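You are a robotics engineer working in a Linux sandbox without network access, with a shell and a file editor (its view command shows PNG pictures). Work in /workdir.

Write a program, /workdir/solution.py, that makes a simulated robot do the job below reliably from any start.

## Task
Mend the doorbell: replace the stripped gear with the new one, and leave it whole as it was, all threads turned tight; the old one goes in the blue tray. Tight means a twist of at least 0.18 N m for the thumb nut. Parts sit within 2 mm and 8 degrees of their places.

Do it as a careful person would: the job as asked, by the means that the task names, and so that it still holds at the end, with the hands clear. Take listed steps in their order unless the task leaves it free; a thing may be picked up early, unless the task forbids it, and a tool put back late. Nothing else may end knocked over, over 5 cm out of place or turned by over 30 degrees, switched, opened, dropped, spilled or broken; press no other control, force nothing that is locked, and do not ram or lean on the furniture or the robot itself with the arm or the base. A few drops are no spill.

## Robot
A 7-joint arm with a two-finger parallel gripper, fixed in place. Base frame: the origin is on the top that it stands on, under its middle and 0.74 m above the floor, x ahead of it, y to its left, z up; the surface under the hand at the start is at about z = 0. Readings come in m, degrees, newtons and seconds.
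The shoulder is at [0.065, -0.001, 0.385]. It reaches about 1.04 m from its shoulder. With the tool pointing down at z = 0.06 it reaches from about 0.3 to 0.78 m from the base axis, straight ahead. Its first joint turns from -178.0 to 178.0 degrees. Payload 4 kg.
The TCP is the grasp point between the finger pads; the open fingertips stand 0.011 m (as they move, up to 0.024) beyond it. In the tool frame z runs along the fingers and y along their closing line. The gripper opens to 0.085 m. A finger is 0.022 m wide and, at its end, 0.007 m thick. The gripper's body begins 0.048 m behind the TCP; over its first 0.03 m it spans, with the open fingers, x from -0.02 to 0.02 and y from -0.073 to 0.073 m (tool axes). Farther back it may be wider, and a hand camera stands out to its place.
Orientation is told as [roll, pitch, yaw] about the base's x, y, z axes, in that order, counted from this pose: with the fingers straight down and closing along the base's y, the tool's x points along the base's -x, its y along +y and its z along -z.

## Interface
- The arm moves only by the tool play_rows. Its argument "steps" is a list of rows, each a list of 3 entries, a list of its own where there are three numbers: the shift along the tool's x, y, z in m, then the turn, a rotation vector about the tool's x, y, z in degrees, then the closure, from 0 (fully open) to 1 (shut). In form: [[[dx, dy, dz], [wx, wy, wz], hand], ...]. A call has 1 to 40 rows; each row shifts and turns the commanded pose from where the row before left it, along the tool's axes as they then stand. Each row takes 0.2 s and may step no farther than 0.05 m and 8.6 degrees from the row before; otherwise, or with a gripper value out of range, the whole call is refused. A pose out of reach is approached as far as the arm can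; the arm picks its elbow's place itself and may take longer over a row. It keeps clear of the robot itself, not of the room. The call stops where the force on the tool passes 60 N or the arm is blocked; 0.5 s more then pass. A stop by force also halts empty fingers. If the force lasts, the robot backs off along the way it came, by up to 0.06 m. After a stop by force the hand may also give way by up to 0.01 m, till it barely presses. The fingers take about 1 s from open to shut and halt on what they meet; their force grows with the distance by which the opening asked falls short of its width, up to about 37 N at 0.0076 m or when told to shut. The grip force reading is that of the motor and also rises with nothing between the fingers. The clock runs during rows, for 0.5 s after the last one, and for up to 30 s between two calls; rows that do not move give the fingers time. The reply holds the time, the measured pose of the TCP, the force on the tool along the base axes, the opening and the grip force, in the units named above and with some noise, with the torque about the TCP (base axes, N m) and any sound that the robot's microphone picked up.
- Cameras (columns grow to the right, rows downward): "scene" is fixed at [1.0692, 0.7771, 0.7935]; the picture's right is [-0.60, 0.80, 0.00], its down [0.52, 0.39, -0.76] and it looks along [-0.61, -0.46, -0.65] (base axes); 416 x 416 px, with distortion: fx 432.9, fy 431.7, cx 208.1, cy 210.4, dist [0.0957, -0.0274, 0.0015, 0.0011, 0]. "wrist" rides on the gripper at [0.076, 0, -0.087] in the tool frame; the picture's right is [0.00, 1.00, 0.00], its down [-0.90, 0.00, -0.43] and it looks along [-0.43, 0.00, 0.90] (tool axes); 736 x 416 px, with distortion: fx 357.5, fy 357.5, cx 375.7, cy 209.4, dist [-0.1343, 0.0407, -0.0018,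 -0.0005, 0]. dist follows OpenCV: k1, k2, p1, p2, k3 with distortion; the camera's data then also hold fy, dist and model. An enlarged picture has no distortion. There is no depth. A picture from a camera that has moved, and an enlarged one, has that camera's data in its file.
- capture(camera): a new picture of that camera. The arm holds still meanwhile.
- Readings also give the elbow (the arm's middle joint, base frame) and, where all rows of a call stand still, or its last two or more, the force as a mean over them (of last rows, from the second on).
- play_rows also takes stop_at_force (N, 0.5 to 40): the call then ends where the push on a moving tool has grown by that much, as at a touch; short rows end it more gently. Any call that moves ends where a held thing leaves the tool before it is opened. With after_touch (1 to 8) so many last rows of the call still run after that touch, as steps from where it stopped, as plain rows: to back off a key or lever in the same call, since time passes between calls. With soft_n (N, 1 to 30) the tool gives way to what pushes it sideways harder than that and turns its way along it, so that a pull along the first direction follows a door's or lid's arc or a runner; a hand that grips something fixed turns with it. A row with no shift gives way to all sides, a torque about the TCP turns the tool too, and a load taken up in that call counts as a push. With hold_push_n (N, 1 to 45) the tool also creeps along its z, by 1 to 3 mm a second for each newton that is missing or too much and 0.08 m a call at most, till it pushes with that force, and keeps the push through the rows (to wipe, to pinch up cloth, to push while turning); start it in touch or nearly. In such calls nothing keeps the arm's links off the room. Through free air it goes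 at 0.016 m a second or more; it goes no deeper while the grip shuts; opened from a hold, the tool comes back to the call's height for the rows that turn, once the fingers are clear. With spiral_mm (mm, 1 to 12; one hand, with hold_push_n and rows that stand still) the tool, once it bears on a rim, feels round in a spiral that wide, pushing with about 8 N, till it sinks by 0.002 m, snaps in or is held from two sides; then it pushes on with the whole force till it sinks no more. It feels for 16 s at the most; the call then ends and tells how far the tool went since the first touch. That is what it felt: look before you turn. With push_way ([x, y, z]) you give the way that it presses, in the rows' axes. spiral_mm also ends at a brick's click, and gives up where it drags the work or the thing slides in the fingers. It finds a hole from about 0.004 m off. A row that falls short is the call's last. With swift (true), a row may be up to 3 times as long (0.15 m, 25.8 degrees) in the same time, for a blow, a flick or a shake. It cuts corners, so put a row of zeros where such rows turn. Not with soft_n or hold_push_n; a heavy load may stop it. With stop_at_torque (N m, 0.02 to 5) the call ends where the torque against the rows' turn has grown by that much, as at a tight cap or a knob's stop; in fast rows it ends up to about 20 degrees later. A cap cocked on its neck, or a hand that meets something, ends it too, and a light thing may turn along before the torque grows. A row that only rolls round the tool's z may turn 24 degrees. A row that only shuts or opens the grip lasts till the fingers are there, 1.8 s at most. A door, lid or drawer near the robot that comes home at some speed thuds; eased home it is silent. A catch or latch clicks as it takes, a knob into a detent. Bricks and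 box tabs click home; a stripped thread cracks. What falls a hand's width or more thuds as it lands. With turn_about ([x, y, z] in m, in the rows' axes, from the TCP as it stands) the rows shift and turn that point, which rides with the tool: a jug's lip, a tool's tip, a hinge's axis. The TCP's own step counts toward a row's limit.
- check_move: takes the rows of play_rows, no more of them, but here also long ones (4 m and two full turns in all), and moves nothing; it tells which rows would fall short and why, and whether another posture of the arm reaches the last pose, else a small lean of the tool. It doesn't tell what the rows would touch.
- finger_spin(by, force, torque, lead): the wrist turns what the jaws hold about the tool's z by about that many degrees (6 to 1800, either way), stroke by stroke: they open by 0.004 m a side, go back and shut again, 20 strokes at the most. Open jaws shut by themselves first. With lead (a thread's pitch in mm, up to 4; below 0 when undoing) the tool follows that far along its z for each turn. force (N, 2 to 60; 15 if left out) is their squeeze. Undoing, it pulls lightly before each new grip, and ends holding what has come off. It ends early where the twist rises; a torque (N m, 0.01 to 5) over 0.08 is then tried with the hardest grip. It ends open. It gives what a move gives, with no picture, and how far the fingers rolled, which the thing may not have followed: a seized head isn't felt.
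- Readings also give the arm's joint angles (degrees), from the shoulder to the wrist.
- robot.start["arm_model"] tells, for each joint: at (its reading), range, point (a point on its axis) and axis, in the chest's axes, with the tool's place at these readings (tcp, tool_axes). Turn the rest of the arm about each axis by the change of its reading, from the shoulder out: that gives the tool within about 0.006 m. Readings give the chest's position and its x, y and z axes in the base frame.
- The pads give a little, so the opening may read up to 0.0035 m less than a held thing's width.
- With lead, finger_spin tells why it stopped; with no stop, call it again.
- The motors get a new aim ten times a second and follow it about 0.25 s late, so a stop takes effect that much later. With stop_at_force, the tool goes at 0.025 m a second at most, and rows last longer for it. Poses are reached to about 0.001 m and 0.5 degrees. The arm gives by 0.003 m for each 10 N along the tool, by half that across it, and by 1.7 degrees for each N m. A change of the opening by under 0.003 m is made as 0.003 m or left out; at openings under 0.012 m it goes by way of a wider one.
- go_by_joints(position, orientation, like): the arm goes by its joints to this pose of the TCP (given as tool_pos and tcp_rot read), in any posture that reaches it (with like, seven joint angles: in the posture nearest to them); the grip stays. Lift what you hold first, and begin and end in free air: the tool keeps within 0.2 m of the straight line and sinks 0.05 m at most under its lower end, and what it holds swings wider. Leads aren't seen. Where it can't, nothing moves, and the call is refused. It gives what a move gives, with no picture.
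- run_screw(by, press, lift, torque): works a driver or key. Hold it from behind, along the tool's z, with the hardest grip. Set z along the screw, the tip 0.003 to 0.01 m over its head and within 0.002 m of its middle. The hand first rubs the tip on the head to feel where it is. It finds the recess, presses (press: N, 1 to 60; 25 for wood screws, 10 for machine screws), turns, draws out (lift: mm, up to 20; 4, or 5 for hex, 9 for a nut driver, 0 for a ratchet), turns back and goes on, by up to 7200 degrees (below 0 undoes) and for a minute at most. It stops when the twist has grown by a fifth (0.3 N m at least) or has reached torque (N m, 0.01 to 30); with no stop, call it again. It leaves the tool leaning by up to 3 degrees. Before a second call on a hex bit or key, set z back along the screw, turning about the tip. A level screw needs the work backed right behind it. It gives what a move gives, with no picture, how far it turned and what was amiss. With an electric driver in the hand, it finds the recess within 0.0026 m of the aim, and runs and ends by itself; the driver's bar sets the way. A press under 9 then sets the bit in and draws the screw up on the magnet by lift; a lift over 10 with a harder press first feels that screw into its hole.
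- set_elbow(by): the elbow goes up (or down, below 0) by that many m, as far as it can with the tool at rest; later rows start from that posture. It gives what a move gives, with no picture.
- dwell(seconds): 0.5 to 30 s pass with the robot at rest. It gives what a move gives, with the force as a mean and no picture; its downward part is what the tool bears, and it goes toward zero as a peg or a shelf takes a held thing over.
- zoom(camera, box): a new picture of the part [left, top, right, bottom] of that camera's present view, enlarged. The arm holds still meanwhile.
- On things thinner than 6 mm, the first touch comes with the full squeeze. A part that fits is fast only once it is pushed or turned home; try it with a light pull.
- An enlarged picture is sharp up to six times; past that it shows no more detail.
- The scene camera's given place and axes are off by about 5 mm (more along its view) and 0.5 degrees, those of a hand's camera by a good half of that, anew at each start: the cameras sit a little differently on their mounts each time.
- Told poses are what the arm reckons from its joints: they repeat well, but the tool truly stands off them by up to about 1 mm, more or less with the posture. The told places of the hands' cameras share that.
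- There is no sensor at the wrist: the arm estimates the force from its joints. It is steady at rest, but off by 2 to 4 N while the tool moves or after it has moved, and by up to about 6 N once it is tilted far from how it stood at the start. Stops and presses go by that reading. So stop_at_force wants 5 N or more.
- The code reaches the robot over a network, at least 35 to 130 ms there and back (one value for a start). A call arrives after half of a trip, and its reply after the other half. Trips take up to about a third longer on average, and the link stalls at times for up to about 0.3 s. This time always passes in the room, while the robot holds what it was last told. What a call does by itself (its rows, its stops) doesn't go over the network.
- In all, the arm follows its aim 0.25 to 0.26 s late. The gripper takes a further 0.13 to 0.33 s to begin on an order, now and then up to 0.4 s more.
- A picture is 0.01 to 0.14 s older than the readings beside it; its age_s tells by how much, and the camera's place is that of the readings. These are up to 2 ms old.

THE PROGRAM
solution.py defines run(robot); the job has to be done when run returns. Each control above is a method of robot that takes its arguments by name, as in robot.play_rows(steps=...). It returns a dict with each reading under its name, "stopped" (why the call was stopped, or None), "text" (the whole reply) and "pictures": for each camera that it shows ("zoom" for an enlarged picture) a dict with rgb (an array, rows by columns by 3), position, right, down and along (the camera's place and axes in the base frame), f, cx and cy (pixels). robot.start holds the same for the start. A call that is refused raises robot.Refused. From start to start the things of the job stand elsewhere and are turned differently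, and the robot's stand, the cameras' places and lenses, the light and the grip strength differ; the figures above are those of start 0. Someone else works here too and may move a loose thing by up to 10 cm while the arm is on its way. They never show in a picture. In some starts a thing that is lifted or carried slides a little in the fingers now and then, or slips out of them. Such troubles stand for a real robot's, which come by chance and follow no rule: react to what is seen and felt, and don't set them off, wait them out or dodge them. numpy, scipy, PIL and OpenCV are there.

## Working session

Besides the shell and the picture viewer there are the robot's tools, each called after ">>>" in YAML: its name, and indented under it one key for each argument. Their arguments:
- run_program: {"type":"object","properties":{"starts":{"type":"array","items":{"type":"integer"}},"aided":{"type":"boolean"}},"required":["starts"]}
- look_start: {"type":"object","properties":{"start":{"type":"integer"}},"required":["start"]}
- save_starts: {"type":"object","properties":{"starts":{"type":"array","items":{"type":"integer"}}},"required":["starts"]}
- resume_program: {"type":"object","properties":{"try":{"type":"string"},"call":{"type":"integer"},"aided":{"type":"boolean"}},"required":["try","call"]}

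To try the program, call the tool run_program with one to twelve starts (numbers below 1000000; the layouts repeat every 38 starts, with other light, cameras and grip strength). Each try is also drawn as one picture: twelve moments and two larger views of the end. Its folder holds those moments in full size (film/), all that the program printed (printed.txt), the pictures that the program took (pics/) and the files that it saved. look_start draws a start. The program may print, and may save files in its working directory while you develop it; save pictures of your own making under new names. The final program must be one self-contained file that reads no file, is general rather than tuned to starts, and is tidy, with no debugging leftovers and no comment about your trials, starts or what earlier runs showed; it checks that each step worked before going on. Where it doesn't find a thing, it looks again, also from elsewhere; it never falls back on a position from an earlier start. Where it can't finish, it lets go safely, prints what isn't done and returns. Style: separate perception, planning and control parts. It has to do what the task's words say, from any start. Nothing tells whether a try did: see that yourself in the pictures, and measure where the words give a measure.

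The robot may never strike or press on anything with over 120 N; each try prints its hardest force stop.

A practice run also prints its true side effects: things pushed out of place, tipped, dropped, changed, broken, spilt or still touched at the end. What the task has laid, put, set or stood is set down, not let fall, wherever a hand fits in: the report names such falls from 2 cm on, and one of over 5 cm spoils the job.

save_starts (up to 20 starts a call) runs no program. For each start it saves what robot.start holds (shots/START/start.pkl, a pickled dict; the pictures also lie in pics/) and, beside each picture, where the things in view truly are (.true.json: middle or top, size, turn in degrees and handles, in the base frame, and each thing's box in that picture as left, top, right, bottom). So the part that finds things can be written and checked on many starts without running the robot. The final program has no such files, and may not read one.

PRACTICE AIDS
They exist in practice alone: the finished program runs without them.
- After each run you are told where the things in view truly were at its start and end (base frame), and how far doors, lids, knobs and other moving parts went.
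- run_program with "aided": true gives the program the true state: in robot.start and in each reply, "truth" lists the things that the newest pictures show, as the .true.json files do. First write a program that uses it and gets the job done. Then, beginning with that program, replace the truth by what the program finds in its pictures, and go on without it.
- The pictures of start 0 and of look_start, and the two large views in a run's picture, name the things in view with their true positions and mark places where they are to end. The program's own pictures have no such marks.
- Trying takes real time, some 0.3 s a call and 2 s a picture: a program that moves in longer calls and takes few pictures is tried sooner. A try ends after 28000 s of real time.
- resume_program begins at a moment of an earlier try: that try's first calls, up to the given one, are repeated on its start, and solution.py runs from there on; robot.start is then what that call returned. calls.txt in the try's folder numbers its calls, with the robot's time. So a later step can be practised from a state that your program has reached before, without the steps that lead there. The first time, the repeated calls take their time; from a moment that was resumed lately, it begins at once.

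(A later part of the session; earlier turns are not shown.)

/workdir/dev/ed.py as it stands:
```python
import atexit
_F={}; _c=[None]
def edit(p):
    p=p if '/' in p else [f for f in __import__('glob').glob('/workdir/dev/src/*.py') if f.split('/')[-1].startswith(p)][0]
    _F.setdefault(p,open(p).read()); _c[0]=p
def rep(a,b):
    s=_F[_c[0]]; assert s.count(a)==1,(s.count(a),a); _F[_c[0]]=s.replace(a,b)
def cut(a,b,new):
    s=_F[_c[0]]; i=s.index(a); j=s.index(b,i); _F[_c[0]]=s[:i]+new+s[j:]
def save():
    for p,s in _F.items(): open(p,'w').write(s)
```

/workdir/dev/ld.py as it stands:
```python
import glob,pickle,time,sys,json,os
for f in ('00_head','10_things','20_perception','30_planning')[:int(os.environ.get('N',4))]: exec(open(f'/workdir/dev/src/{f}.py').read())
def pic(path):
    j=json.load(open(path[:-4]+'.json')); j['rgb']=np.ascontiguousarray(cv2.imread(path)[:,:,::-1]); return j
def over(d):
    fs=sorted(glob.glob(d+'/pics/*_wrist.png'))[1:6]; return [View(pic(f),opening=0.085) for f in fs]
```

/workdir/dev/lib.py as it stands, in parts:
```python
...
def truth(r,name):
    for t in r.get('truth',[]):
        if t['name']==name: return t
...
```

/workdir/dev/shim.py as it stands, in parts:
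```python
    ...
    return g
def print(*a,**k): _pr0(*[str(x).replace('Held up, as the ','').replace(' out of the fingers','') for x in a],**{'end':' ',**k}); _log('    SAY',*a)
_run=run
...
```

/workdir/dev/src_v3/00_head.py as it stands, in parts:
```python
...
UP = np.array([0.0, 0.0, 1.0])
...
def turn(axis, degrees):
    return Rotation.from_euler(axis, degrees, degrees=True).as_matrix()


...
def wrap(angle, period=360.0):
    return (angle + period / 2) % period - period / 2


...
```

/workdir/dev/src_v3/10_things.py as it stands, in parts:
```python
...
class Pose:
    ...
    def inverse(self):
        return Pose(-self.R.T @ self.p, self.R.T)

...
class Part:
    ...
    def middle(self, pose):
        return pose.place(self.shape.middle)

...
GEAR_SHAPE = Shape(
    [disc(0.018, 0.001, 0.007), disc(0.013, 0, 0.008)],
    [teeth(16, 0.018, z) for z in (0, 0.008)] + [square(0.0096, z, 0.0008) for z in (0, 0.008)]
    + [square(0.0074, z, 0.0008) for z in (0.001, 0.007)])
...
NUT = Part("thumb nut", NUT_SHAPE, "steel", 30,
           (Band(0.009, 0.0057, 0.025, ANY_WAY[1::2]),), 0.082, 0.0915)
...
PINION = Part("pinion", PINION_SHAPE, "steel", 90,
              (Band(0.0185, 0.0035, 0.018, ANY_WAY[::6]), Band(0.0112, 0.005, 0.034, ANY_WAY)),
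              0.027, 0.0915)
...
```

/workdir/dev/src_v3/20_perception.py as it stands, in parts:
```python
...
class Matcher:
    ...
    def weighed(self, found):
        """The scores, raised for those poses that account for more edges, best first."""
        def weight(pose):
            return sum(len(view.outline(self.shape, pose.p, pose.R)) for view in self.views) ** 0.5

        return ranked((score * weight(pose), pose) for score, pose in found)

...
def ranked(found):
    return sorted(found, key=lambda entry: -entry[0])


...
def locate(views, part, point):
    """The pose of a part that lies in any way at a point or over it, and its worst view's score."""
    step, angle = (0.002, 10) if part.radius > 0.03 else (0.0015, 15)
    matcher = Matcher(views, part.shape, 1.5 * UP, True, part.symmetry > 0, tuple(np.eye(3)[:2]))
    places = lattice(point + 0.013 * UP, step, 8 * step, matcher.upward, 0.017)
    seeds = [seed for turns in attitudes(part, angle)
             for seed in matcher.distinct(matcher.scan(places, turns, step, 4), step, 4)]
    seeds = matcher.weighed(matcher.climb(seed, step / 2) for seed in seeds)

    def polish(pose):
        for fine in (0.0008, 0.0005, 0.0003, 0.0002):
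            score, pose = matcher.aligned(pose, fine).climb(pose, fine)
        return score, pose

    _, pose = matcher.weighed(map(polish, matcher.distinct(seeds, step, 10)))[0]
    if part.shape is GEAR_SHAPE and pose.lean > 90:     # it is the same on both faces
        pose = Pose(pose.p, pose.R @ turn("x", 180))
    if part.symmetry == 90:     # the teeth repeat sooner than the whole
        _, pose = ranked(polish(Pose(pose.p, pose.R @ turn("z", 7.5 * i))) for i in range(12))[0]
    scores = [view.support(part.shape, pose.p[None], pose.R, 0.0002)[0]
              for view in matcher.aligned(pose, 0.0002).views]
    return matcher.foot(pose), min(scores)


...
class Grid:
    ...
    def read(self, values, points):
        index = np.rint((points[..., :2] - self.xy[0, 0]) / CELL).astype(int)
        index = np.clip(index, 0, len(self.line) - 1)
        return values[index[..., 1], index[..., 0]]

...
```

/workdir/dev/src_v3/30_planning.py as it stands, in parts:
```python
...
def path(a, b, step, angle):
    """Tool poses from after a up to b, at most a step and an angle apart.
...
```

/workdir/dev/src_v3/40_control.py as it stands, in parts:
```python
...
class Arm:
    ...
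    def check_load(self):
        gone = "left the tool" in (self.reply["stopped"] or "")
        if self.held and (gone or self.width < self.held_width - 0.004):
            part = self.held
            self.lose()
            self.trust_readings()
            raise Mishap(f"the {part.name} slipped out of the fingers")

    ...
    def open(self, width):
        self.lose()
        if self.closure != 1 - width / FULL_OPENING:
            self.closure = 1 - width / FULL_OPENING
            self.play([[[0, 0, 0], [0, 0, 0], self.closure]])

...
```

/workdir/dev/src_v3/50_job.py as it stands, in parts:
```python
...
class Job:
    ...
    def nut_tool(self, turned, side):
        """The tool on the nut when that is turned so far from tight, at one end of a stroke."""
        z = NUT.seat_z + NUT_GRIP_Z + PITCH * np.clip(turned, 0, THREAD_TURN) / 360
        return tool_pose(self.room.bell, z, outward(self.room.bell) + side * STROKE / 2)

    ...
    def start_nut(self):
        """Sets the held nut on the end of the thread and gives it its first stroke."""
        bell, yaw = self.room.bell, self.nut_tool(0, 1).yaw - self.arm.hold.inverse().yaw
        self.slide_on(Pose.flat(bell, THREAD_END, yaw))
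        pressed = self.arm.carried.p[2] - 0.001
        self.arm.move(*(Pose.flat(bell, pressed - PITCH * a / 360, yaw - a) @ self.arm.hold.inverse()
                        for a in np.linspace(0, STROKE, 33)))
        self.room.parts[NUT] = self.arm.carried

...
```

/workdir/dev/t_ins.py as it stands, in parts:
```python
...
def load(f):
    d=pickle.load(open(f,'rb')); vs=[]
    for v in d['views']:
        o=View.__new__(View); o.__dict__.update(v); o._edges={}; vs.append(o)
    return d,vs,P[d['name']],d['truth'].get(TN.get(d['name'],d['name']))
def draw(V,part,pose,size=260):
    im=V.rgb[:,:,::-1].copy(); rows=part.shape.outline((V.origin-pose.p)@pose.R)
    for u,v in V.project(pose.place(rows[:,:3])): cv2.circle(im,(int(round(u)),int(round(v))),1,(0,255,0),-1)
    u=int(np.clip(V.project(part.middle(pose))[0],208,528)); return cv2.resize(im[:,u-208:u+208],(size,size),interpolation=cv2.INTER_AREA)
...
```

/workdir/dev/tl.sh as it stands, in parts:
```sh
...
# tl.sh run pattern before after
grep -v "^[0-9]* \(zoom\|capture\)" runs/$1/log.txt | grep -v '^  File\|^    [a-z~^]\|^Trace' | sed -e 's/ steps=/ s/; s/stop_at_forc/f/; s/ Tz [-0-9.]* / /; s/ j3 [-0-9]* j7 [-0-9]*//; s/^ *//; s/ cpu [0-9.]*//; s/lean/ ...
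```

>>> run_program:
  starts: [21,22,25,26,28,29]
  aided: true

```text
start 21: the program ran to its end; ended at 813 s after 407 calls; force stops 0; side effects: none; picture: runs/027_start21/film.png
truly, at the start (base frame, m): new gear middle [0.78, -0.009, 0.004], turned 65.0 degrees; brass gong middle [0.495, 0.085, 0.059], turned 135.0 degrees; thumb nut middle [0.495, 0.085, 0.094], turned 135.0 degrees; scrap top [0.318, 0.233, 0.004], turned 131.0 degrees; leaflet middle [0.354, -0.06, 0.133], turned 138.0 degrees
truly, at the end (base frame, m): brass gong middle [0.494, 0.085, 0.059], turned 136.0 degrees; thumb nut middle [0.495, 0.085, 0.094], turned -30.0 degrees; stripped gear middle [0.321, 0.236, 0.008], turned -152.0 degrees; scrap top [0.318, 0.233, 0.004], turned 131.0 degrees; leaflet middle [0.354, -0.06, 0.133], turned 138.0 degrees; blue tray middle [0.318, 0.233, 0.013], turned 131.0 degrees
[N striker]striker slipped. pinion slipped. [L pinion]pinion slipped. The doorbell is mended.

start 22: the program ran to its end; ended at 1131 s after 583 calls; force stops 0; side effects: none; picture: runs/027_start22/film.png
truly, at the start (base frame, m): new gear middle [0.761, -0.103, 0.004], turned -87.0 degrees; brass gong middle [0.566, 0.014, 0.059], turned 135.0 degrees; thumb nut middle [0.566, 0.014, 0.094], turned 135.0 degrees; scrap top [0.389, 0.163, 0.004], turned 131.0 degrees; leaflet middle [0.493, -0.193, 0.133], turned 138.0 degrees; blue tray middle [0.389, 0.163, 0.013], turned 131.0 degrees
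truly, at the end (base frame, m): brass gong middle [0.566, 0.014, 0.059], turned -89.0 degrees; thumb nut middle [0.566, 0.014, 0.094], turned 18.0 degrees; stripped gear middle [0.391, 0.165, 0.008], turned -149.0 degrees; scrap top [0.389, 0.163, 0.004], turned 131.0 degrees; leaflet middle [0.493, -0.193, 0.133], turned 138.0 degrees; blue tray middle [0.389, 0.163, 0.013], turned 131.0 degrees
[F striker]striker slipped. [N gear]new gear slipped. [N pinion]pinion slipped. [N striker]striker slipped. [L gong]gong slipped. [N nut]thumb nut slipped. The doorbell is mended.

start 25: the program ran to its end; ended at 868 s after 425 calls; force stops 0; side effects: none; picture: runs/027_start25/film.png
truly, at the start (base frame, m): new gear middle [0.72, 0.196, 0.004], turned 86.0 degrees; brass gong middle [0.59, 0.41, 0.059], turned -180.0 degrees; thumb nut middle [0.59, 0.41, 0.094], turned -180.0 degrees; scrap top [0.36, 0.39, 0.004], turned 176.0 degrees; leaflet middle [0.44, 0.059, 0.133], turned 166.0 degrees
truly, at the end (base frame, m): brass gong middle [0.59, 0.41, 0.059], turned 180.0 degrees; thumb nut middle [0.59, 0.41, 0.094], turned 28.0 degrees; stripped gear middle [0.362, 0.391, 0.008], turned -15.0 degrees; scrap top [0.36, 0.39, 0.004], turned 176.0 degrees; blue tray middle [0.36, 0.39, 0.013], turned 176.0 degrees; leaflet middle [0.44, 0.059, 0.133], turned 166.0 degrees
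[F pinion]pinion slipped. [N gear]stripped gear slipped. [N pinion]pinion slipped. [N striker]striker slipped. The doorbell is mended.

start 26: the program ran to its end; ended at 799 s after 417 calls; force stops 0; side effects: none; picture: runs/027_start26/film.png
truly, at the start (base frame, m): new gear middle [0.736, -0.221, 0.004], turned -14.0 degrees; brass gong middle [0.601, -0.163, 0.059], turned 135.0 degrees; thumb nut middle [0.601, -0.163, 0.094], turned 135.0 degrees; scrap top [0.424, -0.014, 0.004], turned 131.0 degrees; leaflet middle [0.364, -0.389, 0.133], turned 133.0 degrees; blue tray middle [0.424, -0.014, 0.013], turned 131.0 degrees
truly, at the end (base frame, m): brass gong middle [0.602, -0.162, 0.059], turned -95.0 degrees; thumb nut middle [0.601, -0.163, 0.094], turned -27.0 degrees; stripped gear middle [0.426, -0.013, 0.008], turned -152.0 degrees; scrap top [0.424, -0.014, 0.004], turned 131.0 degrees; blue tray middle [0.424, -0.014, 0.013], turned 131.0 degrees; leaflet middle [0.364, -0.389, 0.133], turned 133.0 degrees
[N nut]thumb nut slipped. [L gong]gong slipped. [F pinion]pinion slipped. [N gong]gong slipped. The doorbell is mended.

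start 28: the program ran to its end; ended at 870 s after 454 calls; force stops 0; side effects: none; picture: runs/027_start28/film.png
truly, at the start (base frame, m): new gear middle [0.546, -0.388, 0.004], turned -138.0 degrees; brass gong middle [0.495, -0.127, 0.059], turned 135.0 degrees; thumb nut middle [0.495, -0.127, 0.094], turned 135.0 degrees; scrap top [0.318, 0.021, 0.004], turned 131.0 degrees; blue tray middle [0.318, 0.021, 0.013], turned 131.0 degrees
truly, at the end (base frame, m): brass gong middle [0.495, -0.127, 0.059], turned 27.0 degrees; thumb nut middle [0.495, -0.127, 0.094], turned -28.0 degrees; stripped gear middle [0.317, 0.023, 0.008], turned -149.0 degrees; scrap top [0.318, 0.021, 0.004], turned 131.0 degrees; leaflet middle [0.278, -0.226, 0.133], turned 140.0 degrees; blue tray middle [0.318, 0.021, 0.013], turned 131.0 degrees
gong slipped. [N gong]gong slipped. striker slipped. [N pinion]pinion slipped. [N pinion]pinion slipped. [F gong]gong slipped. The doorbell is mended.

start 29: the program ran to its end; ended at 1267 s after 566 calls; force stops 0; side effects: none; picture: runs/027_start29/film.png
truly, at the start (base frame, m): new gear middle [0.701, -0.084, 0.004], turned -34.0 degrees; brass gong middle [0.566, -0.057, 0.059], turned 135.0 degrees; thumb nut middle [0.566, -0.057, 0.094], turned 135.0 degrees; scrap top [0.389, 0.092, 0.004], turned 131.0 degrees; blue tray middle [0.389, 0.092, 0.013], turned 131.0 degrees
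truly, at the end (base frame, m): brass gong middle [0.566, -0.057, 0.059], turned 135.0 degrees; thumb nut middle [0.566, -0.057, 0.094], turned 132.0 degrees; stripped gear middle [0.39, 0.094, 0.008], turned -149.0 degrees; scrap top [0.389, 0.092, 0.004], turned 131.0 degrees; leaflet middle [0.441, -0.262, 0.133], turned 127.0 degrees; blue tray middle [0.389, 0.092, 0.013], turned 131.0 degrees
[L gong]gong slipped. [F pinion]pinion slipped. [N gear]new gear slipped. [N striker]striker slipped. [N nut]thumb nut slipped. The doorbell is mended.
```

```bash
cd /workdir && cat > dev/chk.py <<'E'
import pickle,sys,glob,numpy as np
for d in sorted(glob.glob(f'/workdir/runs/{sys.argv[1]}_start*')):
    try: F,L=pickle.load(open(d+'/truth.pkl','rb'))
    except Exception as e: print(d,'no truth'); continue
    out=[]
    for n in L:
        if n in('leaflet','blue tray','stripped gear'):
            if n!='stripped gear': out.append(f"{n[:4]} {np.hypot(*(np.array(L[n]['centre'])-F[n]['centre'])[:2])*1e3:.0f}")
            continue
        ref=F['stripped gear'] if n=='new gear' and 'stripped gear' in F else F[n]
        out.append(f"{n.split()[-1]} {np.round((np.array(L[n]['centre'])-ref['centre'])*1e3).astype(int)} y{(L[n]['yaw']-ref['yaw']+180)%360-180:.0f} t{L[n]['tilt']:.0f}")
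    print(d[-7:],'|'.join(out))
E
python dev/chk.py 027; grep -c . runs/027_start*/log.txt; grep -h "go_by\|unwind\|make_room\|GRASP none\|Stopped" runs/027_start*/log.txt | cut -c1-200
```

```text
start21 gear [ 0 -1  0] y-180 t0|gong [-1  0  0] y1 t0|nut [0 0 0] y-165 t0|leaf 0|blue 0|pinion [0 0 0] y0 t0|striker [0 0 0] y-180 t0
start22 gear [-1  0  0] y0 t0|gong [0 0 0] y136 t0|nut [0 0 0] y-117 t0|leaf 0|blue 0|pinion [0 0 0] y0 t0|striker [0 0 0] y0 t0
start25 gear [1 1 0] y-180 t0|gong [0 0 0] y0 t0|nut [0 0 0] y-152 t0|leaf 0|blue 0|pinion [0 0 0] y-90 t0|striker [0 1 0] y0 t0
start26 gear [0 0 0] y90 t0|gong [1 1 0] y130 t0|nut [0 0 0] y-162 t0|leaf 0|blue 0|pinion [0 0 0] y1 t0|striker [1 0 0] y0 t0
start28 gear [0 0 0] y-2 t0|gong [0 0 0] y-108 t0|nut [0 0 0] y-163 t0|blue 0|leaf 0|pinion [0 0 0] y90 t0|striker [-1  0  0] y-1 t0
start29 gear [0 0 0] y-180 t0|gong [0 0 0] y0 t0|nut [0 0 0] y-3 t0|blue 0|leaf 0|pinion [0 0 0] y91 t0|striker [0 0 0] y1 t0
runs/027_start21/log.txt:602
runs/027_start22/log.txt:855
runs/027_start25/log.txt:627
runs/027_start26/log.txt:628
runs/027_start28/log.txt:681
runs/027_start29/log.txt:803
445 search/look_round/stances/travel/unwind position=[0.539387447917229, 0.13467461496463176, 0.42000000000000004] orientation=[0, 0, -164.3083211026817] like=[15.69167889731831, 20, 0, 90, 0, 70, 0] 
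236 search/look_round/stances/travel/unwind position=[0.5877875489387393, 0.14139111133333862, 0.42000000000000004] orientation=[0, 0, -165.00295113891485] like=[14.997048861085137, 20, 0, 90, 0, 70, 
248 guesses/inspect/stances/travel/unwind position=[0.6163207610058785, -0.21172201320089568, 0.42000000000000004] orientation=[0, 0, 159.164404857078] like=[-20.835595142921957, 20, 0, 90, 0, 70, 0] 
```

View /workdir/runs/027_start29/film.png

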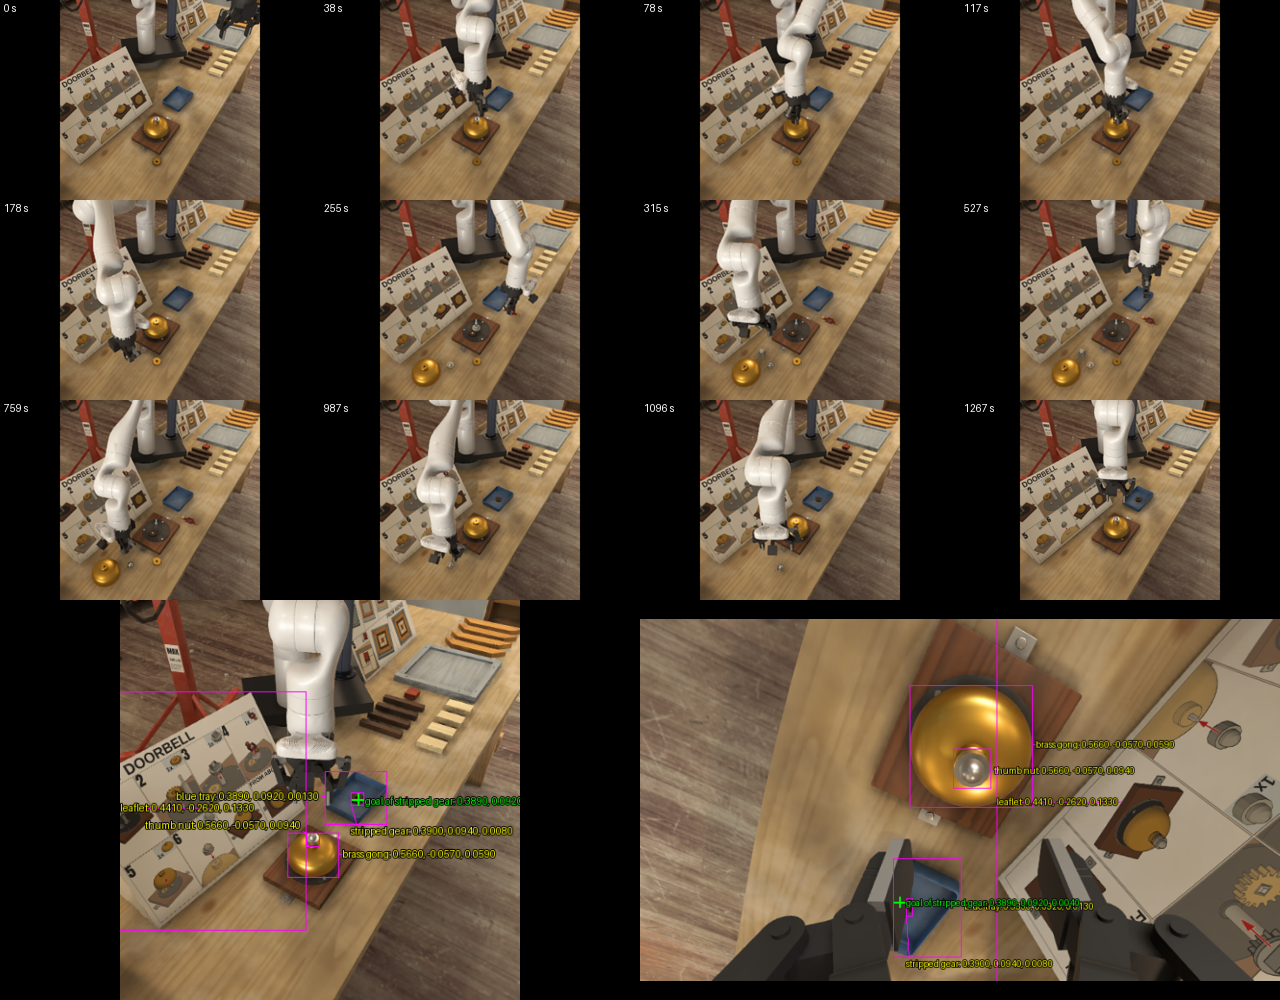

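```bash
cd /workdir && for s in 21 25 29; do echo == $s; grep -n "TRUE thumb nut\|start_nut" runs/027_start$s/log.txt | cut -c1-150 | sed -e 's/ steps=.*\(t [0-9.]*\)/ \1/' | (head -4; echo ...; tail -12); done
```

```text
== 21
3:        TRUE thumb nut (0.495, 0.085, 0.094) 135.0 0 0.082
78:        TRUE thumb nut (0.495, 0.085, 0.095) 26.0 0 0.083
84:        TRUE thumb nut (0.495, 0.085, 0.096) -83.0 0 0.083
89:        TRUE thumb nut (0.495, 0.085, 0.096) -84.0 0 0.083
...
== 25
3:        TRUE thumb nut (0.59, 0.41, 0.094) -180.0 0 0.082
53:        TRUE thumb nut (0.59, 0.41, 0.095) 70.0 0 0.083
59:        TRUE thumb nut (0.59, 0.41, 0.096) -41.0 0 0.083
61:        TRUE thumb nut (0.59, 0.41, 0.096) -40.0 0 0.083
...
== 29
3:        TRUE thumb nut (0.566, -0.057, 0.094) 135.0 0 0.082
53:        TRUE thumb nut (0.566, -0.057, 0.095) 24.0 0 0.083
59:        TRUE thumb nut (0.566, -0.057, 0.096) -86.0 0 0.083
65:        TRUE thumb nut (0.566, -0.057, 0.096) 164.0 0 0.084
...
```

```bash
cd /workdir && for s in 21 22 25 26 28 29; do echo == $s; grep "SAY\|INJECT\|LOC \|GRASP" runs/027_start$s/log.txt | grep -v "lean 0 .*plain True" | sed -e 's/^ *//; s/ cpu [0-9.]*//; s/Held up, as the//; s/ out of the fingers//; s/from \[[^]]*\]//' | cut -c1-150; done
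```

```text
== 21
LOC gear [ 0.7804 -0.0087 -0.001 ] yaw 65.3 lean 0.4 score 0.233  ERR [ 0.4  0.3 -1. ] yaw 0.3 truetilt 0
GRASP new gear lean 0 w 0.0355 grip 281.25 plain False tilt 10 rest [10.  0.] wt -13
GRASP new gear lean 0 w 0.0355 grip 281.25 plain False tilt 10 rest [10.  0.] wt -13
INJECT N striker
SAY  striker slipped.
LOC striker [ 5.901e-01 -5.610e-02 -2.000e-04] yaw 44.4 lean 0.7 score 0.146  ERR [ 0.1  0.9 -0.2] yaw -0.6 truetilt 0
SAY  pinion slipped.
LOC pinion [6.671e-01 7.510e-02 1.000e-04] yaw 134.4 lean 0.2 score 0.145  ERR [ 0.2  1.1 -0.4] yaw 0.4 truetilt 0
INJECT L pinion
SAY  pinion slipped.
LOC pinion [ 6.679e-01  7.730e-02 -5.000e-04] yaw 133.1 lean 0.0 score 0.137  ERR [-0.1  1.3 -1. ] yaw 0.1 truetilt 0
SAY The doorbell is mended.
== 22
LOC gear [ 0.7596 -0.1032  0.0014] yaw 92.7 lean 0.2 score 0.195  ERR [-1.4 -0.2  1.4] yaw -0.3 truetilt 0
GRASP new gear lean 0 w 0.0355 grip 258.75 plain False tilt 0 rest [0. 0.] wt -0
GRASP new gear lean 0 w 0.0355 grip 258.75 plain False tilt 0 rest [0. 0.] wt 0
INJECT F striker
SAY  striker slipped.
LOC striker [0.7145 0.107  0.0018] yaw 29.9 lean 0.6 score 0.153  ERR [-1.5 -0.1  1.7] yaw -0.1 truetilt 0
GRASP striker lean 0 w 0.016 grip 0 plain False tilt 0 rest [0. 0.] wt 22
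INJECT N new gear
SAY  new gear slipped.
LOC gear [ 6.616e-01 -3.990e-02  6.000e-04] yaw 39.4 lean 1.0 score 0.243  ERR [-1.3 -0.9  0.6] yaw -0.6 truetilt 0
GRASP new gear lean 0 w 0.0355 grip 303.75 plain False tilt 10 rest [-10.   0.] wt -13
INJECT N pinion
SAY  pinion slipped.
LOC pinion [0.599  0.1059 0.0013] yaw 134.7 lean 0.0 score 0.152  ERR [-1.  -0.1  0.8] yaw -0.3 truetilt 0
INJECT N striker
SAY  striker slipped.
LOC gong [ 7.135e-01 -1.551e-01  7.000e-04] yaw 0.0 lean 0.1 score 0.109  ERR [-0.5  0.8  0.7] yaw 0.0 truetilt 0
INJECT L gong
SAY  gong slipped.
LOC gong [ 7.125e-01 -1.555e-01  3.000e-04] yaw 0.0 lean 0.5 score 0.104  ERR [-0.5 -0.7  0.2] yaw 0.0 truetilt 0
INJECT N thumb nut
SAY  thumb nut slipped.
LOC nut [0.5256 0.1214 0.0215] yaw -36.4 lean 132.4 score 0.162  ERR [-1.2 -0.9  2.1] yaw 13.6 truetilt 133
GRASP thumb nut lean 132 w 0.025 grip 105 plain False tilt 24 rest [-40.  90.] wt 30
LOC nut [0.9837 0.024  0.0245] yaw 1.0 lean 17.0 score 0.000  ERR [268.2  84.8  23.4] yaw -14.0 truetilt 90
LOC nut [ 0.708  -0.0507  0.0141] yaw 15.0 lean 89.8 score 0.100  ERR [-0.8 -0.7  1.2] yaw -0.0 truetilt 90
GRASP thumb nut lean 90 w 0.025 grip 285 plain False tilt 31 rest [60.  0.] wt -63
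SAY The doorbell is mended.
== 25
LOC gear [7.210e-01 1.968e-01 4.000e-04] yaw 85.9 lean 0.6 score 0.288  ERR [1.  0.8 0.4] yaw -0.1 truetilt 0
INJECT F pinion
SAY  pinion slipped.
LOC pinion [ 4.892e-01  5.172e-01 -2.000e-04] yaw 112.9 lean 0.0 score 0.133  ERR [ 0.2  1.2 -0.7] yaw -0.1 truetilt 0
INJECT N stripped gear
SAY  stripped gear slipped.
LOC gear [ 0.4503  0.4055 -0.0018] yaw 69.0 lean 1.0 score 0.159  ERR [ 0.4  1.4 -1.8] yaw 0.0 truetilt 0
INJECT N pinion
SAY  pinion slipped.
LOC pinion [0.5163 0.5337 0.0006] yaw 65.4 lean 0.2 score 0.146  ERR [0.3 1.7 0.1] yaw -0.6 truetilt 0
INJECT N striker
SAY  striker slipped.
LOC striker [0.6808 0.2657 0.0015] yaw 39.0 lean 0.6 score 0.147  ERR [-0.2  0.7  1.4] yaw -0.0 truetilt 0
SAY The doorbell is mended.
== 26
LOC gear [ 0.7366 -0.2199  0.0018] yaw 75.4 lean 0.4 score 0.215  ERR [0.6 1.1 1.8] yaw -0.6 truetilt 0
GRASP new gear lean 0 w 0.0355 grip 258.75 plain False tilt 0 rest [0. 0.] wt -8
GRASP new gear lean 0 w 0.0355 grip 258.75 plain False tilt 0 rest [0. 0.] wt -8
INJECT N thumb nut
SAY  thumb nut slipped.
LOC nut [ 0.6597 -0.3118  0.001 ] yaw 10.1 lean 0.6 score 0.160  ERR [0.7 1.3 1.4] yaw 0.1 truetilt 0
INJECT L gong
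SAY  gong slipped.
INJECT F pinion
SAY  pinion slipped.
LOC pinion [ 0.6299 -0.3012  0.0011] yaw 145.7 lean 0.3 score 0.132  ERR [-0.1  0.7  0.6] yaw 0.7 truetilt 0
INJECT N gong
SAY  gong slipped.
LOC gong [ 4.787e-01 -2.271e-01  3.000e-04] yaw -0.0 lean 0.9 score 0.110  ERR [0.  0.9 0.2] yaw -0.0 truetilt 0
SAY The doorbell is mended.
== 28
LOC gear [ 0.5468 -0.387   0.0007] yaw 43.0 lean 0.2 score 0.239  ERR [0.9 1.  0.7] yaw 1.0 truetilt 0
SAY  gong slipped.
INJECT N gong
SAY  gong slipped.
LOC gong [ 5.976e-01 -2.657e-01 -5.000e-04] yaw 0.0 lean 0.6 score 0.097  ERR [ 0.8  1.1 -0.5] yaw 0.0 truetilt 0
SAY  striker slipped.
INJECT N pinion
SAY  pinion slipped.
LOC pinion [ 0.5886 -0.1467  0.0194] yaw 45.7 lean 0.6 score 0.142  ERR [-0.4  0.4 -0.1] yaw 0.7 truetilt 0
INJECT N pinion
SAY  pinion slipped.
INJECT F gong
SAY  gong slipped.
LOC gong [ 0.5646 -0.2171  0.0114] yaw 1.1 lean 14.2 score 0.169  ERR [ 0.8  1.2 -1.3] yaw 0.1 truetilt 13
GRASP gong lean 14 w 0.026 grip 210 plain True tilt 14 rest [0. 0.] wt -126
SAY The doorbell is mended.
== 29
LOC gear [ 0.7005 -0.0861 -0.0009] yaw 55.7 lean 0.3 score 0.223  ERR [-0.5 -2.1 -0.9] yaw -0.3 truetilt 0
INJECT L gong
SAY  gong slipped.
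INJECT F pinion
SAY  pinion slipped.
LOC pinion [ 0.6309 -0.2053  0.0196] yaw 64.5 lean 110.9 score 0.042  ERR [ 1.  -1.4 -0.5] yaw 16.5 truetilt 67
LOC pinion [ 0.8972 -0.1367  0.0393] yaw -30.4 lean 90.7 score 0.000  ERR [253.4  64.3  23.1] yaw 11.6 truetilt 67
LOC pinion [ 0.5716 -0.4367  0.0101] yaw 18.8 lean 76.0 score 0.010  ERR [ -57.3 -219.2   -3.1] yaw -29.2 truetilt 67
LOC pinion [ 0.5363 -0.4935  0.0386] yaw 44.9 lean 101.0 score 0.007  ERR [-111.1 -276.2   20.4] yaw -3.1 truetilt 67
LOC pinion [ 0.63   -0.206   0.0185] yaw 64.6 lean 110.9 score 0.042  ERR [ 0.1 -2.1 -1.6] yaw 16.6 truetilt 67
LOC pinion [ 1.0146 -0.3118 -0.0093] yaw 170.7 lean 33.4 score 0.000  ERR [ 381.1 -105.3  -15.7] yaw 32.7 truetilt 67
LOC pinion [0.4769 0.0941 0.0062] yaw 122.7 lean 86.2 score 0.012  ERR [-169.4  297.2   -9. ] yaw -15.3 truetilt 67
LOC pinion [ 0.5607 -0.4491  0.0095] yaw 64.6 lean 76.9 score 0.006  ERR [ -68.2 -231.6   -3.9] yaw 16.6 truetilt 67
LOC pinion [0.4732 0.0959 0.0043] yaw -148.4 lean 101.7 score 0.013  ERR [-173.2  299.4  -14.1] yaw -16.4 truetilt 67
LOC pinion [ 0.6455 -0.2189  0.0118] yaw 138.7 lean 67.1 score 0.099  ERR [-0.4 -0.8  0.3] yaw 0.7 truetilt 67
GRASP pinion lean 67 w 0.018 grip 180 plain False tilt 27 rest [-40.   0.] wt -22
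GRASP pinion lean 67 w 0.018 grip 180 plain False tilt 57 rest [-10.   0.] wt -22
LOC pinion [ 6.638e-01 -2.146e-01  1.000e-04] yaw 122.7 lean 0.8 score 0.156  ERR [-0.2 -0.4 -0.4] yaw -0.3 truetilt 0
INJECT N new gear
SAY  new gear slipped.
INJECT N striker
SAY  striker slipped.
LOC striker [0.5345 0.0856 0.0007] yaw 42.8 lean 0.2 score 0.136  ERR [-0.5 -1.4  0.7] yaw 0.8 truetilt 0
INJECT N thumb nut
SAY  thumb nut slipped.
LOC nut [ 0.6066 -0.2177  0.0192] yaw 24.4 lean 132.4 score 0.120  ERR [ 0.1 -0.8 -0.2] yaw -7.6 truetilt 133
GRASP thumb nut lean 132 w 0.025 grip 255 plain False tilt 14 rest [60. 60.] wt -35
LOC nut [ 7.145e-01 -1.515e-01 -5.000e-04] yaw -1.7 lean 0.8 score 0.132  ERR [ 0.5 -1.3 -0.1] yaw 0.3 truetilt 0
SAY The doorbell is mended.
```

```bash
cd /workdir && grep -n "LOC pinion" runs/027_start29/log.txt | cut -c1-200; ls runs/027_start29/loc*; cat dev/t_ins.py | head -40; cat dev/mont.py
```

```text
247:    LOC pinion [ 0.6309 -0.2053  0.0196] yaw 64.5 lean 110.9 score 0.042 from [ 0.639 -0.214  0.012] cpu 24.1 ERR [ 1.  -1.4 -0.5] yaw 16.5 truetilt 67
254:    LOC pinion [ 0.8972 -0.1367  0.0393] yaw -30.4 lean 90.7 score 0.000 from [ 0.894 -0.136  0.012] cpu 33.2 ERR [253.4  64.3  23.1] yaw 11.6 truetilt 67
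261:    LOC pinion [ 0.5716 -0.4367  0.0101] yaw 18.8 lean 76.0 score 0.010 from [ 0.573 -0.433  0.012] cpu 25.7 ERR [ -57.3 -219.2   -3.1] yaw -29.2 truetilt 67
268:    LOC pinion [ 0.5363 -0.4935  0.0386] yaw 44.9 lean 101.0 score 0.007 from [ 0.525 -0.472  0.012] cpu 23.9 ERR [-111.1 -276.2   20.4] yaw -3.1 truetilt 67
285:    LOC pinion [ 0.63   -0.206   0.0185] yaw 64.6 lean 110.9 score 0.042 from [ 0.64  -0.214  0.012] cpu 20.0 ERR [ 0.1 -2.1 -1.6] yaw 16.6 truetilt 67
292:    LOC pinion [ 1.0146 -0.3118 -0.0093] yaw 170.7 lean 33.4 score 0.000 from [ 0.997 -0.325  0.012] cpu 31.6 ERR [ 381.1 -105.3  -15.7] yaw 32.7 truetilt 67
299:    LOC pinion [0.4769 0.0941 0.0062] yaw 122.7 lean 86.2 score 0.012 from [0.475 0.089 0.012] cpu 21.8 ERR [-169.4  297.2   -9. ] yaw -15.3 truetilt 67
306:    LOC pinion [ 0.5607 -0.4491  0.0095] yaw 64.6 lean 76.9 score 0.006 from [ 0.574 -0.433  0.012] cpu 22.7 ERR [ -68.2 -231.6   -3.9] yaw 16.6 truetilt 67
325:    LOC pinion [0.4732 0.0959 0.0043] yaw -148.4 lean 101.7 score 0.013 from [0.474 0.096 0.012] cpu 21.9 ERR [-173.2  299.4  -14.1] yaw -16.4 truetilt 67
334:    LOC pinion [ 0.6455 -0.2189  0.0118] yaw 138.7 lean 67.1 score 0.099 from [ 0.642 -0.222  0.012] cpu 21.5 ERR [-0.4 -0.8  0.3] yaw 0.7 truetilt 67
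369:    LOC pinion [ 6.638e-01 -2.146e-01  1.000e-04] yaw 122.7 lean 0.8 score 0.156 from [ 0.664 -0.216  0.012] cpu 15.8 ERR [-0.2 -0.4 -0.4] yaw -0.3 truetilt 0
runs/027_start29/loc_032.pkl
runs/027_start29/loc_174.pkl
runs/027_start29/loc_180.pkl
runs/027_start29/loc_186.pkl
runs/027_start29/loc_192.pkl
runs/027_start29/loc_208.pkl
runs/027_start29/loc_214.pkl
runs/027_start29/loc_220.pkl
runs/027_start29/loc_226.pkl
runs/027_start29/loc_244.pkl
runs/027_start29/loc_252.pkl
runs/027_start29/loc_280.pkl
runs/027_start29/loc_396.pkl
runs/027_start29/loc_464.pkl
runs/027_start29/loc_496.pkl
import sys; sys.path.insert(0,'dev')
from ld import *
from multiprocessing import Pool
cv2.setNumThreads(1)
P={p.name:p for p in (NUT,GONG,STRIKER,PINION,NEW_GEAR,OLD_GEAR)}
TN={'striker':'red striker','gong':'brass gong','pinion':'steel pinion'}
def load(f):
    d=pickle.load(open(f,'rb')); vs=[]
    for v in d['views']:
        o=View.__new__(View); o.__dict__.update(v); o._edges={}; vs.append(o)
    return d,vs,P[d['name']],d['truth'].get(TN.get(d['name'],d['name']))
def draw(V,part,pose,size=260):
    im=V.rgb[:,:,::-1].copy(); rows=part.shape.outline((V.origin-pose.p)@pose.R)
    for u,v in V.project(pose.place(rows[:,:3])): cv2.circle(im,(int(round(u)),int(round(v))),1,(0,255,0),-1)
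    u=int(np.clip(V.project(part.middle(pose))[0],208,528)); return cv2.resize(im[:,u-208:u+208],(size,size),interpolation=cv2.INTER_AREA)
def one(f):
    d,vs,part,t=load(f); point=d['middle']-0.022*UP
    t0=time.process_time(); pose,score=locate(vs,part,point)
    return dict(f=f,name=part.name,p=pose.p,R=pose.R,score=score,t=t,point=point,cpu=time.process_time()-t0)
if __name__=='__main__':
    fs=sorted(glob.glob(sys.argv[1]+'/loc_*.pkl'))
    if len(sys.argv)>2: fs=[f for f in fs if (lambda d,vs,p,t: sys.argv[2] in p.name and apart(t['centre'],d['middle'])<0.03)(*load(f))]
    rs=Pool(2).map(one,fs,1); pickle.dump(rs,open('/tmp/ins.pkl','wb'))
import sys,cv2,numpy as np
out,cols,scale=sys.argv[1],int(sys.argv[2]),float(sys.argv[3])
ims=[cv2.imread(f) for f in sys.argv[4:]]
ims=[cv2.resize(i,None,fx=scale,fy=scale,interpolation=cv2.INTER_CUBIC if scale>1 else cv2.INTER_AREA) for i in ims]
h=max(i.shape[0] for i in ims);w=max(i.shape[1] for i in ims)
o=[]
for i,f in zip(ims,sys.argv[4:]):
    c=np.zeros((h,w,3),np.uint8);c[:i.shape[0],:i.shape[1]]=i
    cv2.putText(c,'/'.join(f.split('/')[-3::2]),(3,12),0,0.4,(0,255,255),1);o.append(c)
while len(o)%cols:o.append(np.zeros((h,w,3),np.uint8))
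cv2.imwrite(out,np.vstack([np.hstack(o[k:k+cols]) for k in range(0,len(o),cols)]))
```

```bash
cd /workdir && for s in 21 25 29; do echo == $s; grep "TRUE thumb nut\|start_nut\|twist_home" runs/027_start$s/log.txt | tail -32 | sed -e 's/ steps=.*\( t [0-9.]*\)/ \1/; s/ F .*//; s/ *TRUE thumb nut//' | cut -c1-130 | awk 'NR<=22 || NR>=30' | tail -22; done
```

```text
== 21
 (0.495, 0.085, 0.1) -23.0 0 0.088
 (0.495, 0.085, 0.1) -133.0 0 0.088
 (0.495, 0.086, 0.108) -133.0 0 0.096
 (0.692, -0.087, 0.07) -133.0 0 0.057
 (0.692, -0.087, 0.07) -133.0 0 0.058
 (0.692, -0.088, 0.07) -133.0 0 0.057
 (0.692, -0.088, 0.012) -133.0 0 0.0
 (0.692, -0.088, 0.071) -133.0 0 0.059
 (0.496, 0.085, 0.131) 1.0 0 0.118
348 zoom start_nut/slide_on/check_hold/close
 (0.496, 0.085, 0.13) 1.0 0 0.118
349 start_nut/slide_on/_move/move  t 675.2 [0.4945, 0.0842, 0.1461] [0.1, 0.2, -44.5]
 (0.495, 0.084, 0.131) 1.0 0 0.119
 (0.494, 0.084, 0.11) 1.0 0 0.097
351 start_nut/slide_on/_feel/feel  t 677.8 [0.4949, 0.0851, 0.115] [0.1, 0.1, -44.5]
 (0.495, 0.085, 0.1) 0.0 0 0.088
352 screw_on/start_nut/_move/move  t 685.2 [0.4949, 0.0847, 0.1144] [0.1, 0.1, 64.9]
 (0.495, 0.085, 0.1) 110.0 0 0.087
 (0.495, 0.085, 0.099) -141.0 0 0.087
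 (0.495, 0.085, 0.094) -29.0 0 0.082
 (0.495, 0.085, 0.094) -30.0 0 0.082
401 persist/screw_on/<genexpr>/run_down/twist_home by=60 force=60 torque=0.25 lead=1.0 t 806.6 [0.4953, 0.0847, 0.1085] [-0.1, -0.
== 25
 (0.59, 0.41, 0.1) 20.0 0 0.088
 (0.59, 0.41, 0.1) 21.0 0 0.088
 (0.59, 0.411, 0.1) -90.0 0 0.088
 (0.59, 0.411, 0.108) -90.0 0 0.096
 (0.59, 0.271, 0.072) -90.0 0 0.059
 (0.591, 0.269, 0.071) -90.0 0 0.059
 (0.591, 0.27, 0.012) -90.0 0 0.0
 (0.591, 0.271, 0.012) -90.0 0 0.0
 (0.591, 0.27, 0.071) -90.0 0 0.058
 (0.592, 0.412, 0.13) 58.0 0 0.117
366 zoom start_nut/slide_on/check_hold/close
367 start_nut/slide_on/_move/move  t 722.3 [0.5899, 0.4097, 0.144] [0.1, 0.0, -17.2]
 (0.591, 0.41, 0.13) 59.0 0 0.118
 (0.59, 0.41, 0.109) 59.0 0 0.097
369 start_nut/slide_on/_feel/feel  t 724.6 [0.5888, 0.4103, 0.1146] [-0.1, -0.1, -17.3]
 (0.59, 0.41, 0.1) 59.0 0 0.088
370 screw_on/start_nut/_move/move  t 731.7 [0.59, 0.4091, 0.114] [0.0, 0.2, 92.5]
 (0.59, 0.41, 0.1) 169.0 0 0.087
 (0.59, 0.41, 0.099) -80.0 0 0.087
 (0.59, 0.41, 0.094) 29.0 0 0.082
 (0.59, 0.41, 0.094) 28.0 0 0.082
419 persist/screw_on/<genexpr>/run_down/twist_home by=60 force=60 torque=0.25 lead=1.0 t 862.2 [0.5912, 0.411, 0.1089] [0.1, -0.3,
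== 29
 (0.715, -0.165, 0.072) 26.0 59 0.05
 (0.714, -0.164, 0.072) 26.0 60 0.05
 (0.713, -0.165, 0.015) 26.0 59 -0.007
 (0.714, -0.15, 0.012) 28.0 0 0.0
 (0.714, -0.151, 0.012) 28.0 0 0.0
 (0.714, -0.151, 0.07) 28.0 0 0.058
 (0.565, -0.059, 0.13) 164.0 0 0.118
506 zoom start_nut/slide_on/check_hold/close
507 start_nut/slide_on/_move/move  t 1125.2 [0.5652, -0.0563, 0.1443] [0.2, -0.1, -60.5]
 (0.565, -0.056, 0.13) 165.0 0 0.118
 (0.565, -0.057, 0.11) 165.0 0 0.098
 (0.565, -0.056, 0.11) 165.0 0 0.098
510 start_nut/slide_on/_feel/feel  t 1128.5 [0.5655, -0.0564, 0.1149] [0.4, 0.0, -60.5]
 (0.566, -0.057, 0.1) 163.0 0 0.088
511 screw_on/start_nut/_move/move  t 1135.7 [0.5654, -0.0571, 0.1142] [0.1, -0.5, 49.7]
 (0.566, -0.057, 0.1) -87.0 0 0.087
 (0.566, -0.057, 0.099) 22.0 0 0.087
 (0.566, -0.057, 0.099) 23.0 0 0.087
 (0.566, -0.057, 0.098) 131.0 0 0.086
 (0.566, -0.057, 0.094) 133.0 0 0.082
560 persist/screw_on/<genexpr>/run_down/twist_home by=60 force=60 torque=0.25 lead=1.0 t 1260.9 [0.5657, -0.0563, 0.1086] [0.0, -0
 (0.566, -0.057, 0.094) 132.0 0 0.082
```

```bash
cd /workdir && cat dev/ld.py && cat > /tmp/v.py <<'E'
import sys; sys.path.insert(0,'dev')
from t_ins import *
ims=[]
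for n in (174,208,252):
    d,vs,part,t=load(f'runs/027_start29/loc_{n}.pkl'); point=d['middle']-0.022*UP
    pose,score=locate(vs,part,point); print(n,point,part.middle(pose),pose.lean,score,[np.round(v.origin,3) for v in vs])
    ims.append(np.hstack([draw(v,part,pose,330) for v in vs]))
cv2.imwrite('/tmp/a.png',np.vstack(ims))
E
python /tmp/v.py
```

```text
import glob,pickle,time,sys,json,os
for f in ('00_head','10_things','20_perception','30_planning')[:int(os.environ.get('N',4))]: exec(open(f'/workdir/dev/src/{f}.py').read())
def pic(path):
    j=json.load(open(path[:-4]+'.json')); j['rgb']=np.ascontiguousarray(cv2.imread(path)[:,:,::-1]); return j
def over(d):
    fs=sorted(glob.glob(d+'/pics/*_wrist.png'))[1:6]; return [View(pic(f),opening=0.085) for f in fs]
174 [ 0.63942462 -0.21418744  0.0115    ] [ 0.63897462 -0.21238744  0.0155    ] 110.87327656875142 0.0420239 [array([ 0.623, -0.142,  0.233]), array([ 0.711, -0.238,  0.233]), array([ 0.584, -0.266,  0.233])]
208 [ 0.64032073 -0.21380254  0.0115    ] [ 0.63807073 -0.21305254  0.014375  ] 110.87327656875142 0.04155979 [array([ 0.585, -0.266,  0.232]), array([ 0.711, -0.237,  0.233]), array([ 0.622, -0.142,  0.232])]
252 [ 0.64205008 -0.22209829  0.0115    ] [ 0.63755008 -0.21184829  0.01625   ] 67.05650959755617 0.0991346 [array([ 0.587, -0.271,  0.233]), array([ 0.712, -0.246,  0.232]), array([ 0.625, -0.15 ,  0.232])]
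```

View /tmp/a.png

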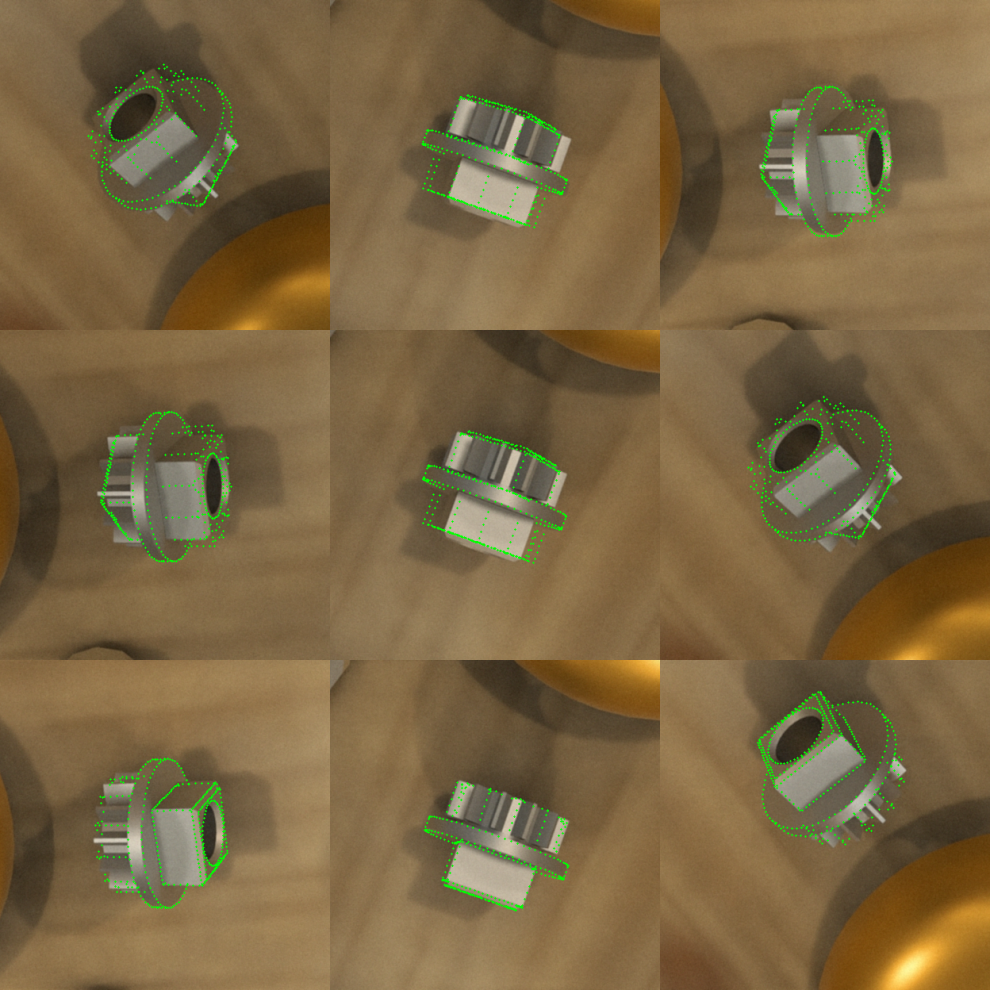

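```bash
cd /workdir && python - <<'E'
exec(open('/workdir/dev/ed.py').read())
edit('20')
rep('''    if part.shape is GEAR_SHAPE and pose.lean > 90:     # it is the same on both faces
        pose = Pose(pose.p, pose.R @ turn("x", 180))
    if part.symmetry == 90:     # the teeth repeat sooner than the whole
        _, pose = ranked(polish(Pose(pose.p, pose.R @ turn("z", 7.5 * i))) for i in range(12))[0]
''','''    if part.symmetry == 90:     # the teeth repeat sooner than the whole, and the ends are much alike
        flips = (0, 180) if part is PINION else (180 * (pose.lean > 90),)
        turns = [turn("x", flip) @ turn("z", 7.5 * i) for flip in flips for i in range(12)]
        _, pose = matcher.weighed(polish(Pose(pose.p, pose.R @ R)) for R in turns)[0]
''')
edit('50')
rep('''        bell, yaw = self.room.bell, self.nut_tool(0, 1).yaw - self.arm.hold.inverse().yaw
''','''        bell, yaw = self.room.bell, self.nut_tool(0, 1).yaw - self.arm.hold.inverse().yaw
        yaw += wrap(self.seats[NUT.shape].yaw - yaw, NUT.symmetry)
''')
save()
E
cat dev/t_ins2.py; OMP_NUM_THREADS=1 timeout 550 python dev/t_ins.py 'runs/02[3-7]_start*' pinion; python dev/t_ins2.py | cut -c1-160
```

```text
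import sys; sys.path.insert(0,'dev'); import os; os.environ['N']='3'
from t_ins import *
rs=pickle.load(open('/tmp/ins.pkl','rb')); out=[]
for r in rs:
    d,vs,part,t=load(r['f']); pose=Pose(r['p'],r['R']); mid=part.middle(pose)
    near=apart(t['centre'],r['point'])<0.025 and t['centre'][2]>-0.01
    tl=t['tilt'] if part.shape is not GEAR_SHAPE else min(t['tilt'],180-t['tilt'])
    ok=near and np.linalg.norm(mid-t['centre'])<0.0045 and abs(pose.lean-tl)<8
    m=Matcher(vs,part.shape,UP,True,True,()).aligned(Pose(mid,pose.R),0.0002)
    per=[float(v.support(part.shape,mid[None],pose.R,0.0002)[0]) for v in m.views]
    n=np.mean([len(part.shape.outline((v.origin-pose.p)@pose.R)) for v in vs])
    out.append((part.name,'OK' if ok else 'MISS' if near else 'false',r['score'],min(per),n,pose.lean,tl,r['f'][14:]))
for o in sorted(out,key=lambda o:(o[0],o[1],o[2])):
    if o[1]!='false' or o[2]>0.06: print('%-13s %-5s %.3f min %.3f n %3d lean %3.0f/%3d %s'%o)
pinion        MISS  0.032 min 0.032 n 373 lean  93/ 90 28/loc_293.pkl
pinion        OK    0.076 min 0.076 n 387 lean  67/ 67 29/loc_208.pkl
pinion        OK    0.077 min 0.077 n 387 lean  67/ 67 29/loc_174.pkl
pinion        OK    0.094 min 0.094 n 373 lean  90/ 90 28/loc_371.pkl
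pinion        OK    0.099 min 0.099 n 390 lean  67/ 67 29/loc_252.pkl
pinion        OK    0.108 min 0.108 n 377 lean  28/ 27 32/loc_226.pkl
pinion        OK    0.127 min 0.127 n 375 lean  90/ 90 28/loc_315.pkl
pinion        OK    0.132 min 0.132 n 290 lean 180/180 29/loc_263.pkl
pinion        OK    0.132 min 0.132 n 362 lean   0/  0 26/loc_267.pkl
pinion        OK    0.133 min 0.133 n 355 lean   0/  0 25/loc_161.pkl
pinion        OK    0.137 min 0.137 n 362 lean   0/  0 21/loc_287.pkl
pinion        OK    0.142 min 0.142 n 353 lean   1/  0 28/loc_208.pkl
pinion        OK    0.143 min 0.143 n 354 lean   0/  0 28/loc_248.pkl
pinion        OK    0.145 min 0.145 n 354 lean   0/  0 28/loc_216.pkl
pinion        OK    0.145 min 0.145 n 362 lean   0/  0 21/loc_204.pkl
pinion        OK    0.146 min 0.146 n 362 lean   0/  0 18/loc_217.pkl
pinion        OK    0.146 min 0.146 n 361 lean   0/  0 25/loc_276.pkl
pinion        OK    0.151 min 0.151 n 359 lean   0/  0 26/loc_245.pkl
pinion        OK    0.152 min 0.152 n 356 lean   0/  0 22/loc_317.pkl
pinion        OK    0.152 min 0.152 n 362 lean   0/  0 36/loc_297.pkl
pinion        OK    0.156 min 0.156 n 362 lean   1/  0 29/loc_280.pkl
pinion        OK    0.158 min 0.158 n 362 lean   0/  0 21/loc_299.pkl
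pinion        OK    0.170 min 0.170 n 352 lean   0/  0 22/loc_229.pkl
pinion        OK    0.175 min 0.175 n 355 lean   0/  0 30/loc_236.pkl
pinion        OK    0.178 min 0.178 n 359 lean   0/  0 37/loc_262.pkl
pinion        OK    0.185 min 0.185 n 359 lean   0/  0 21/loc_218.pkl
```

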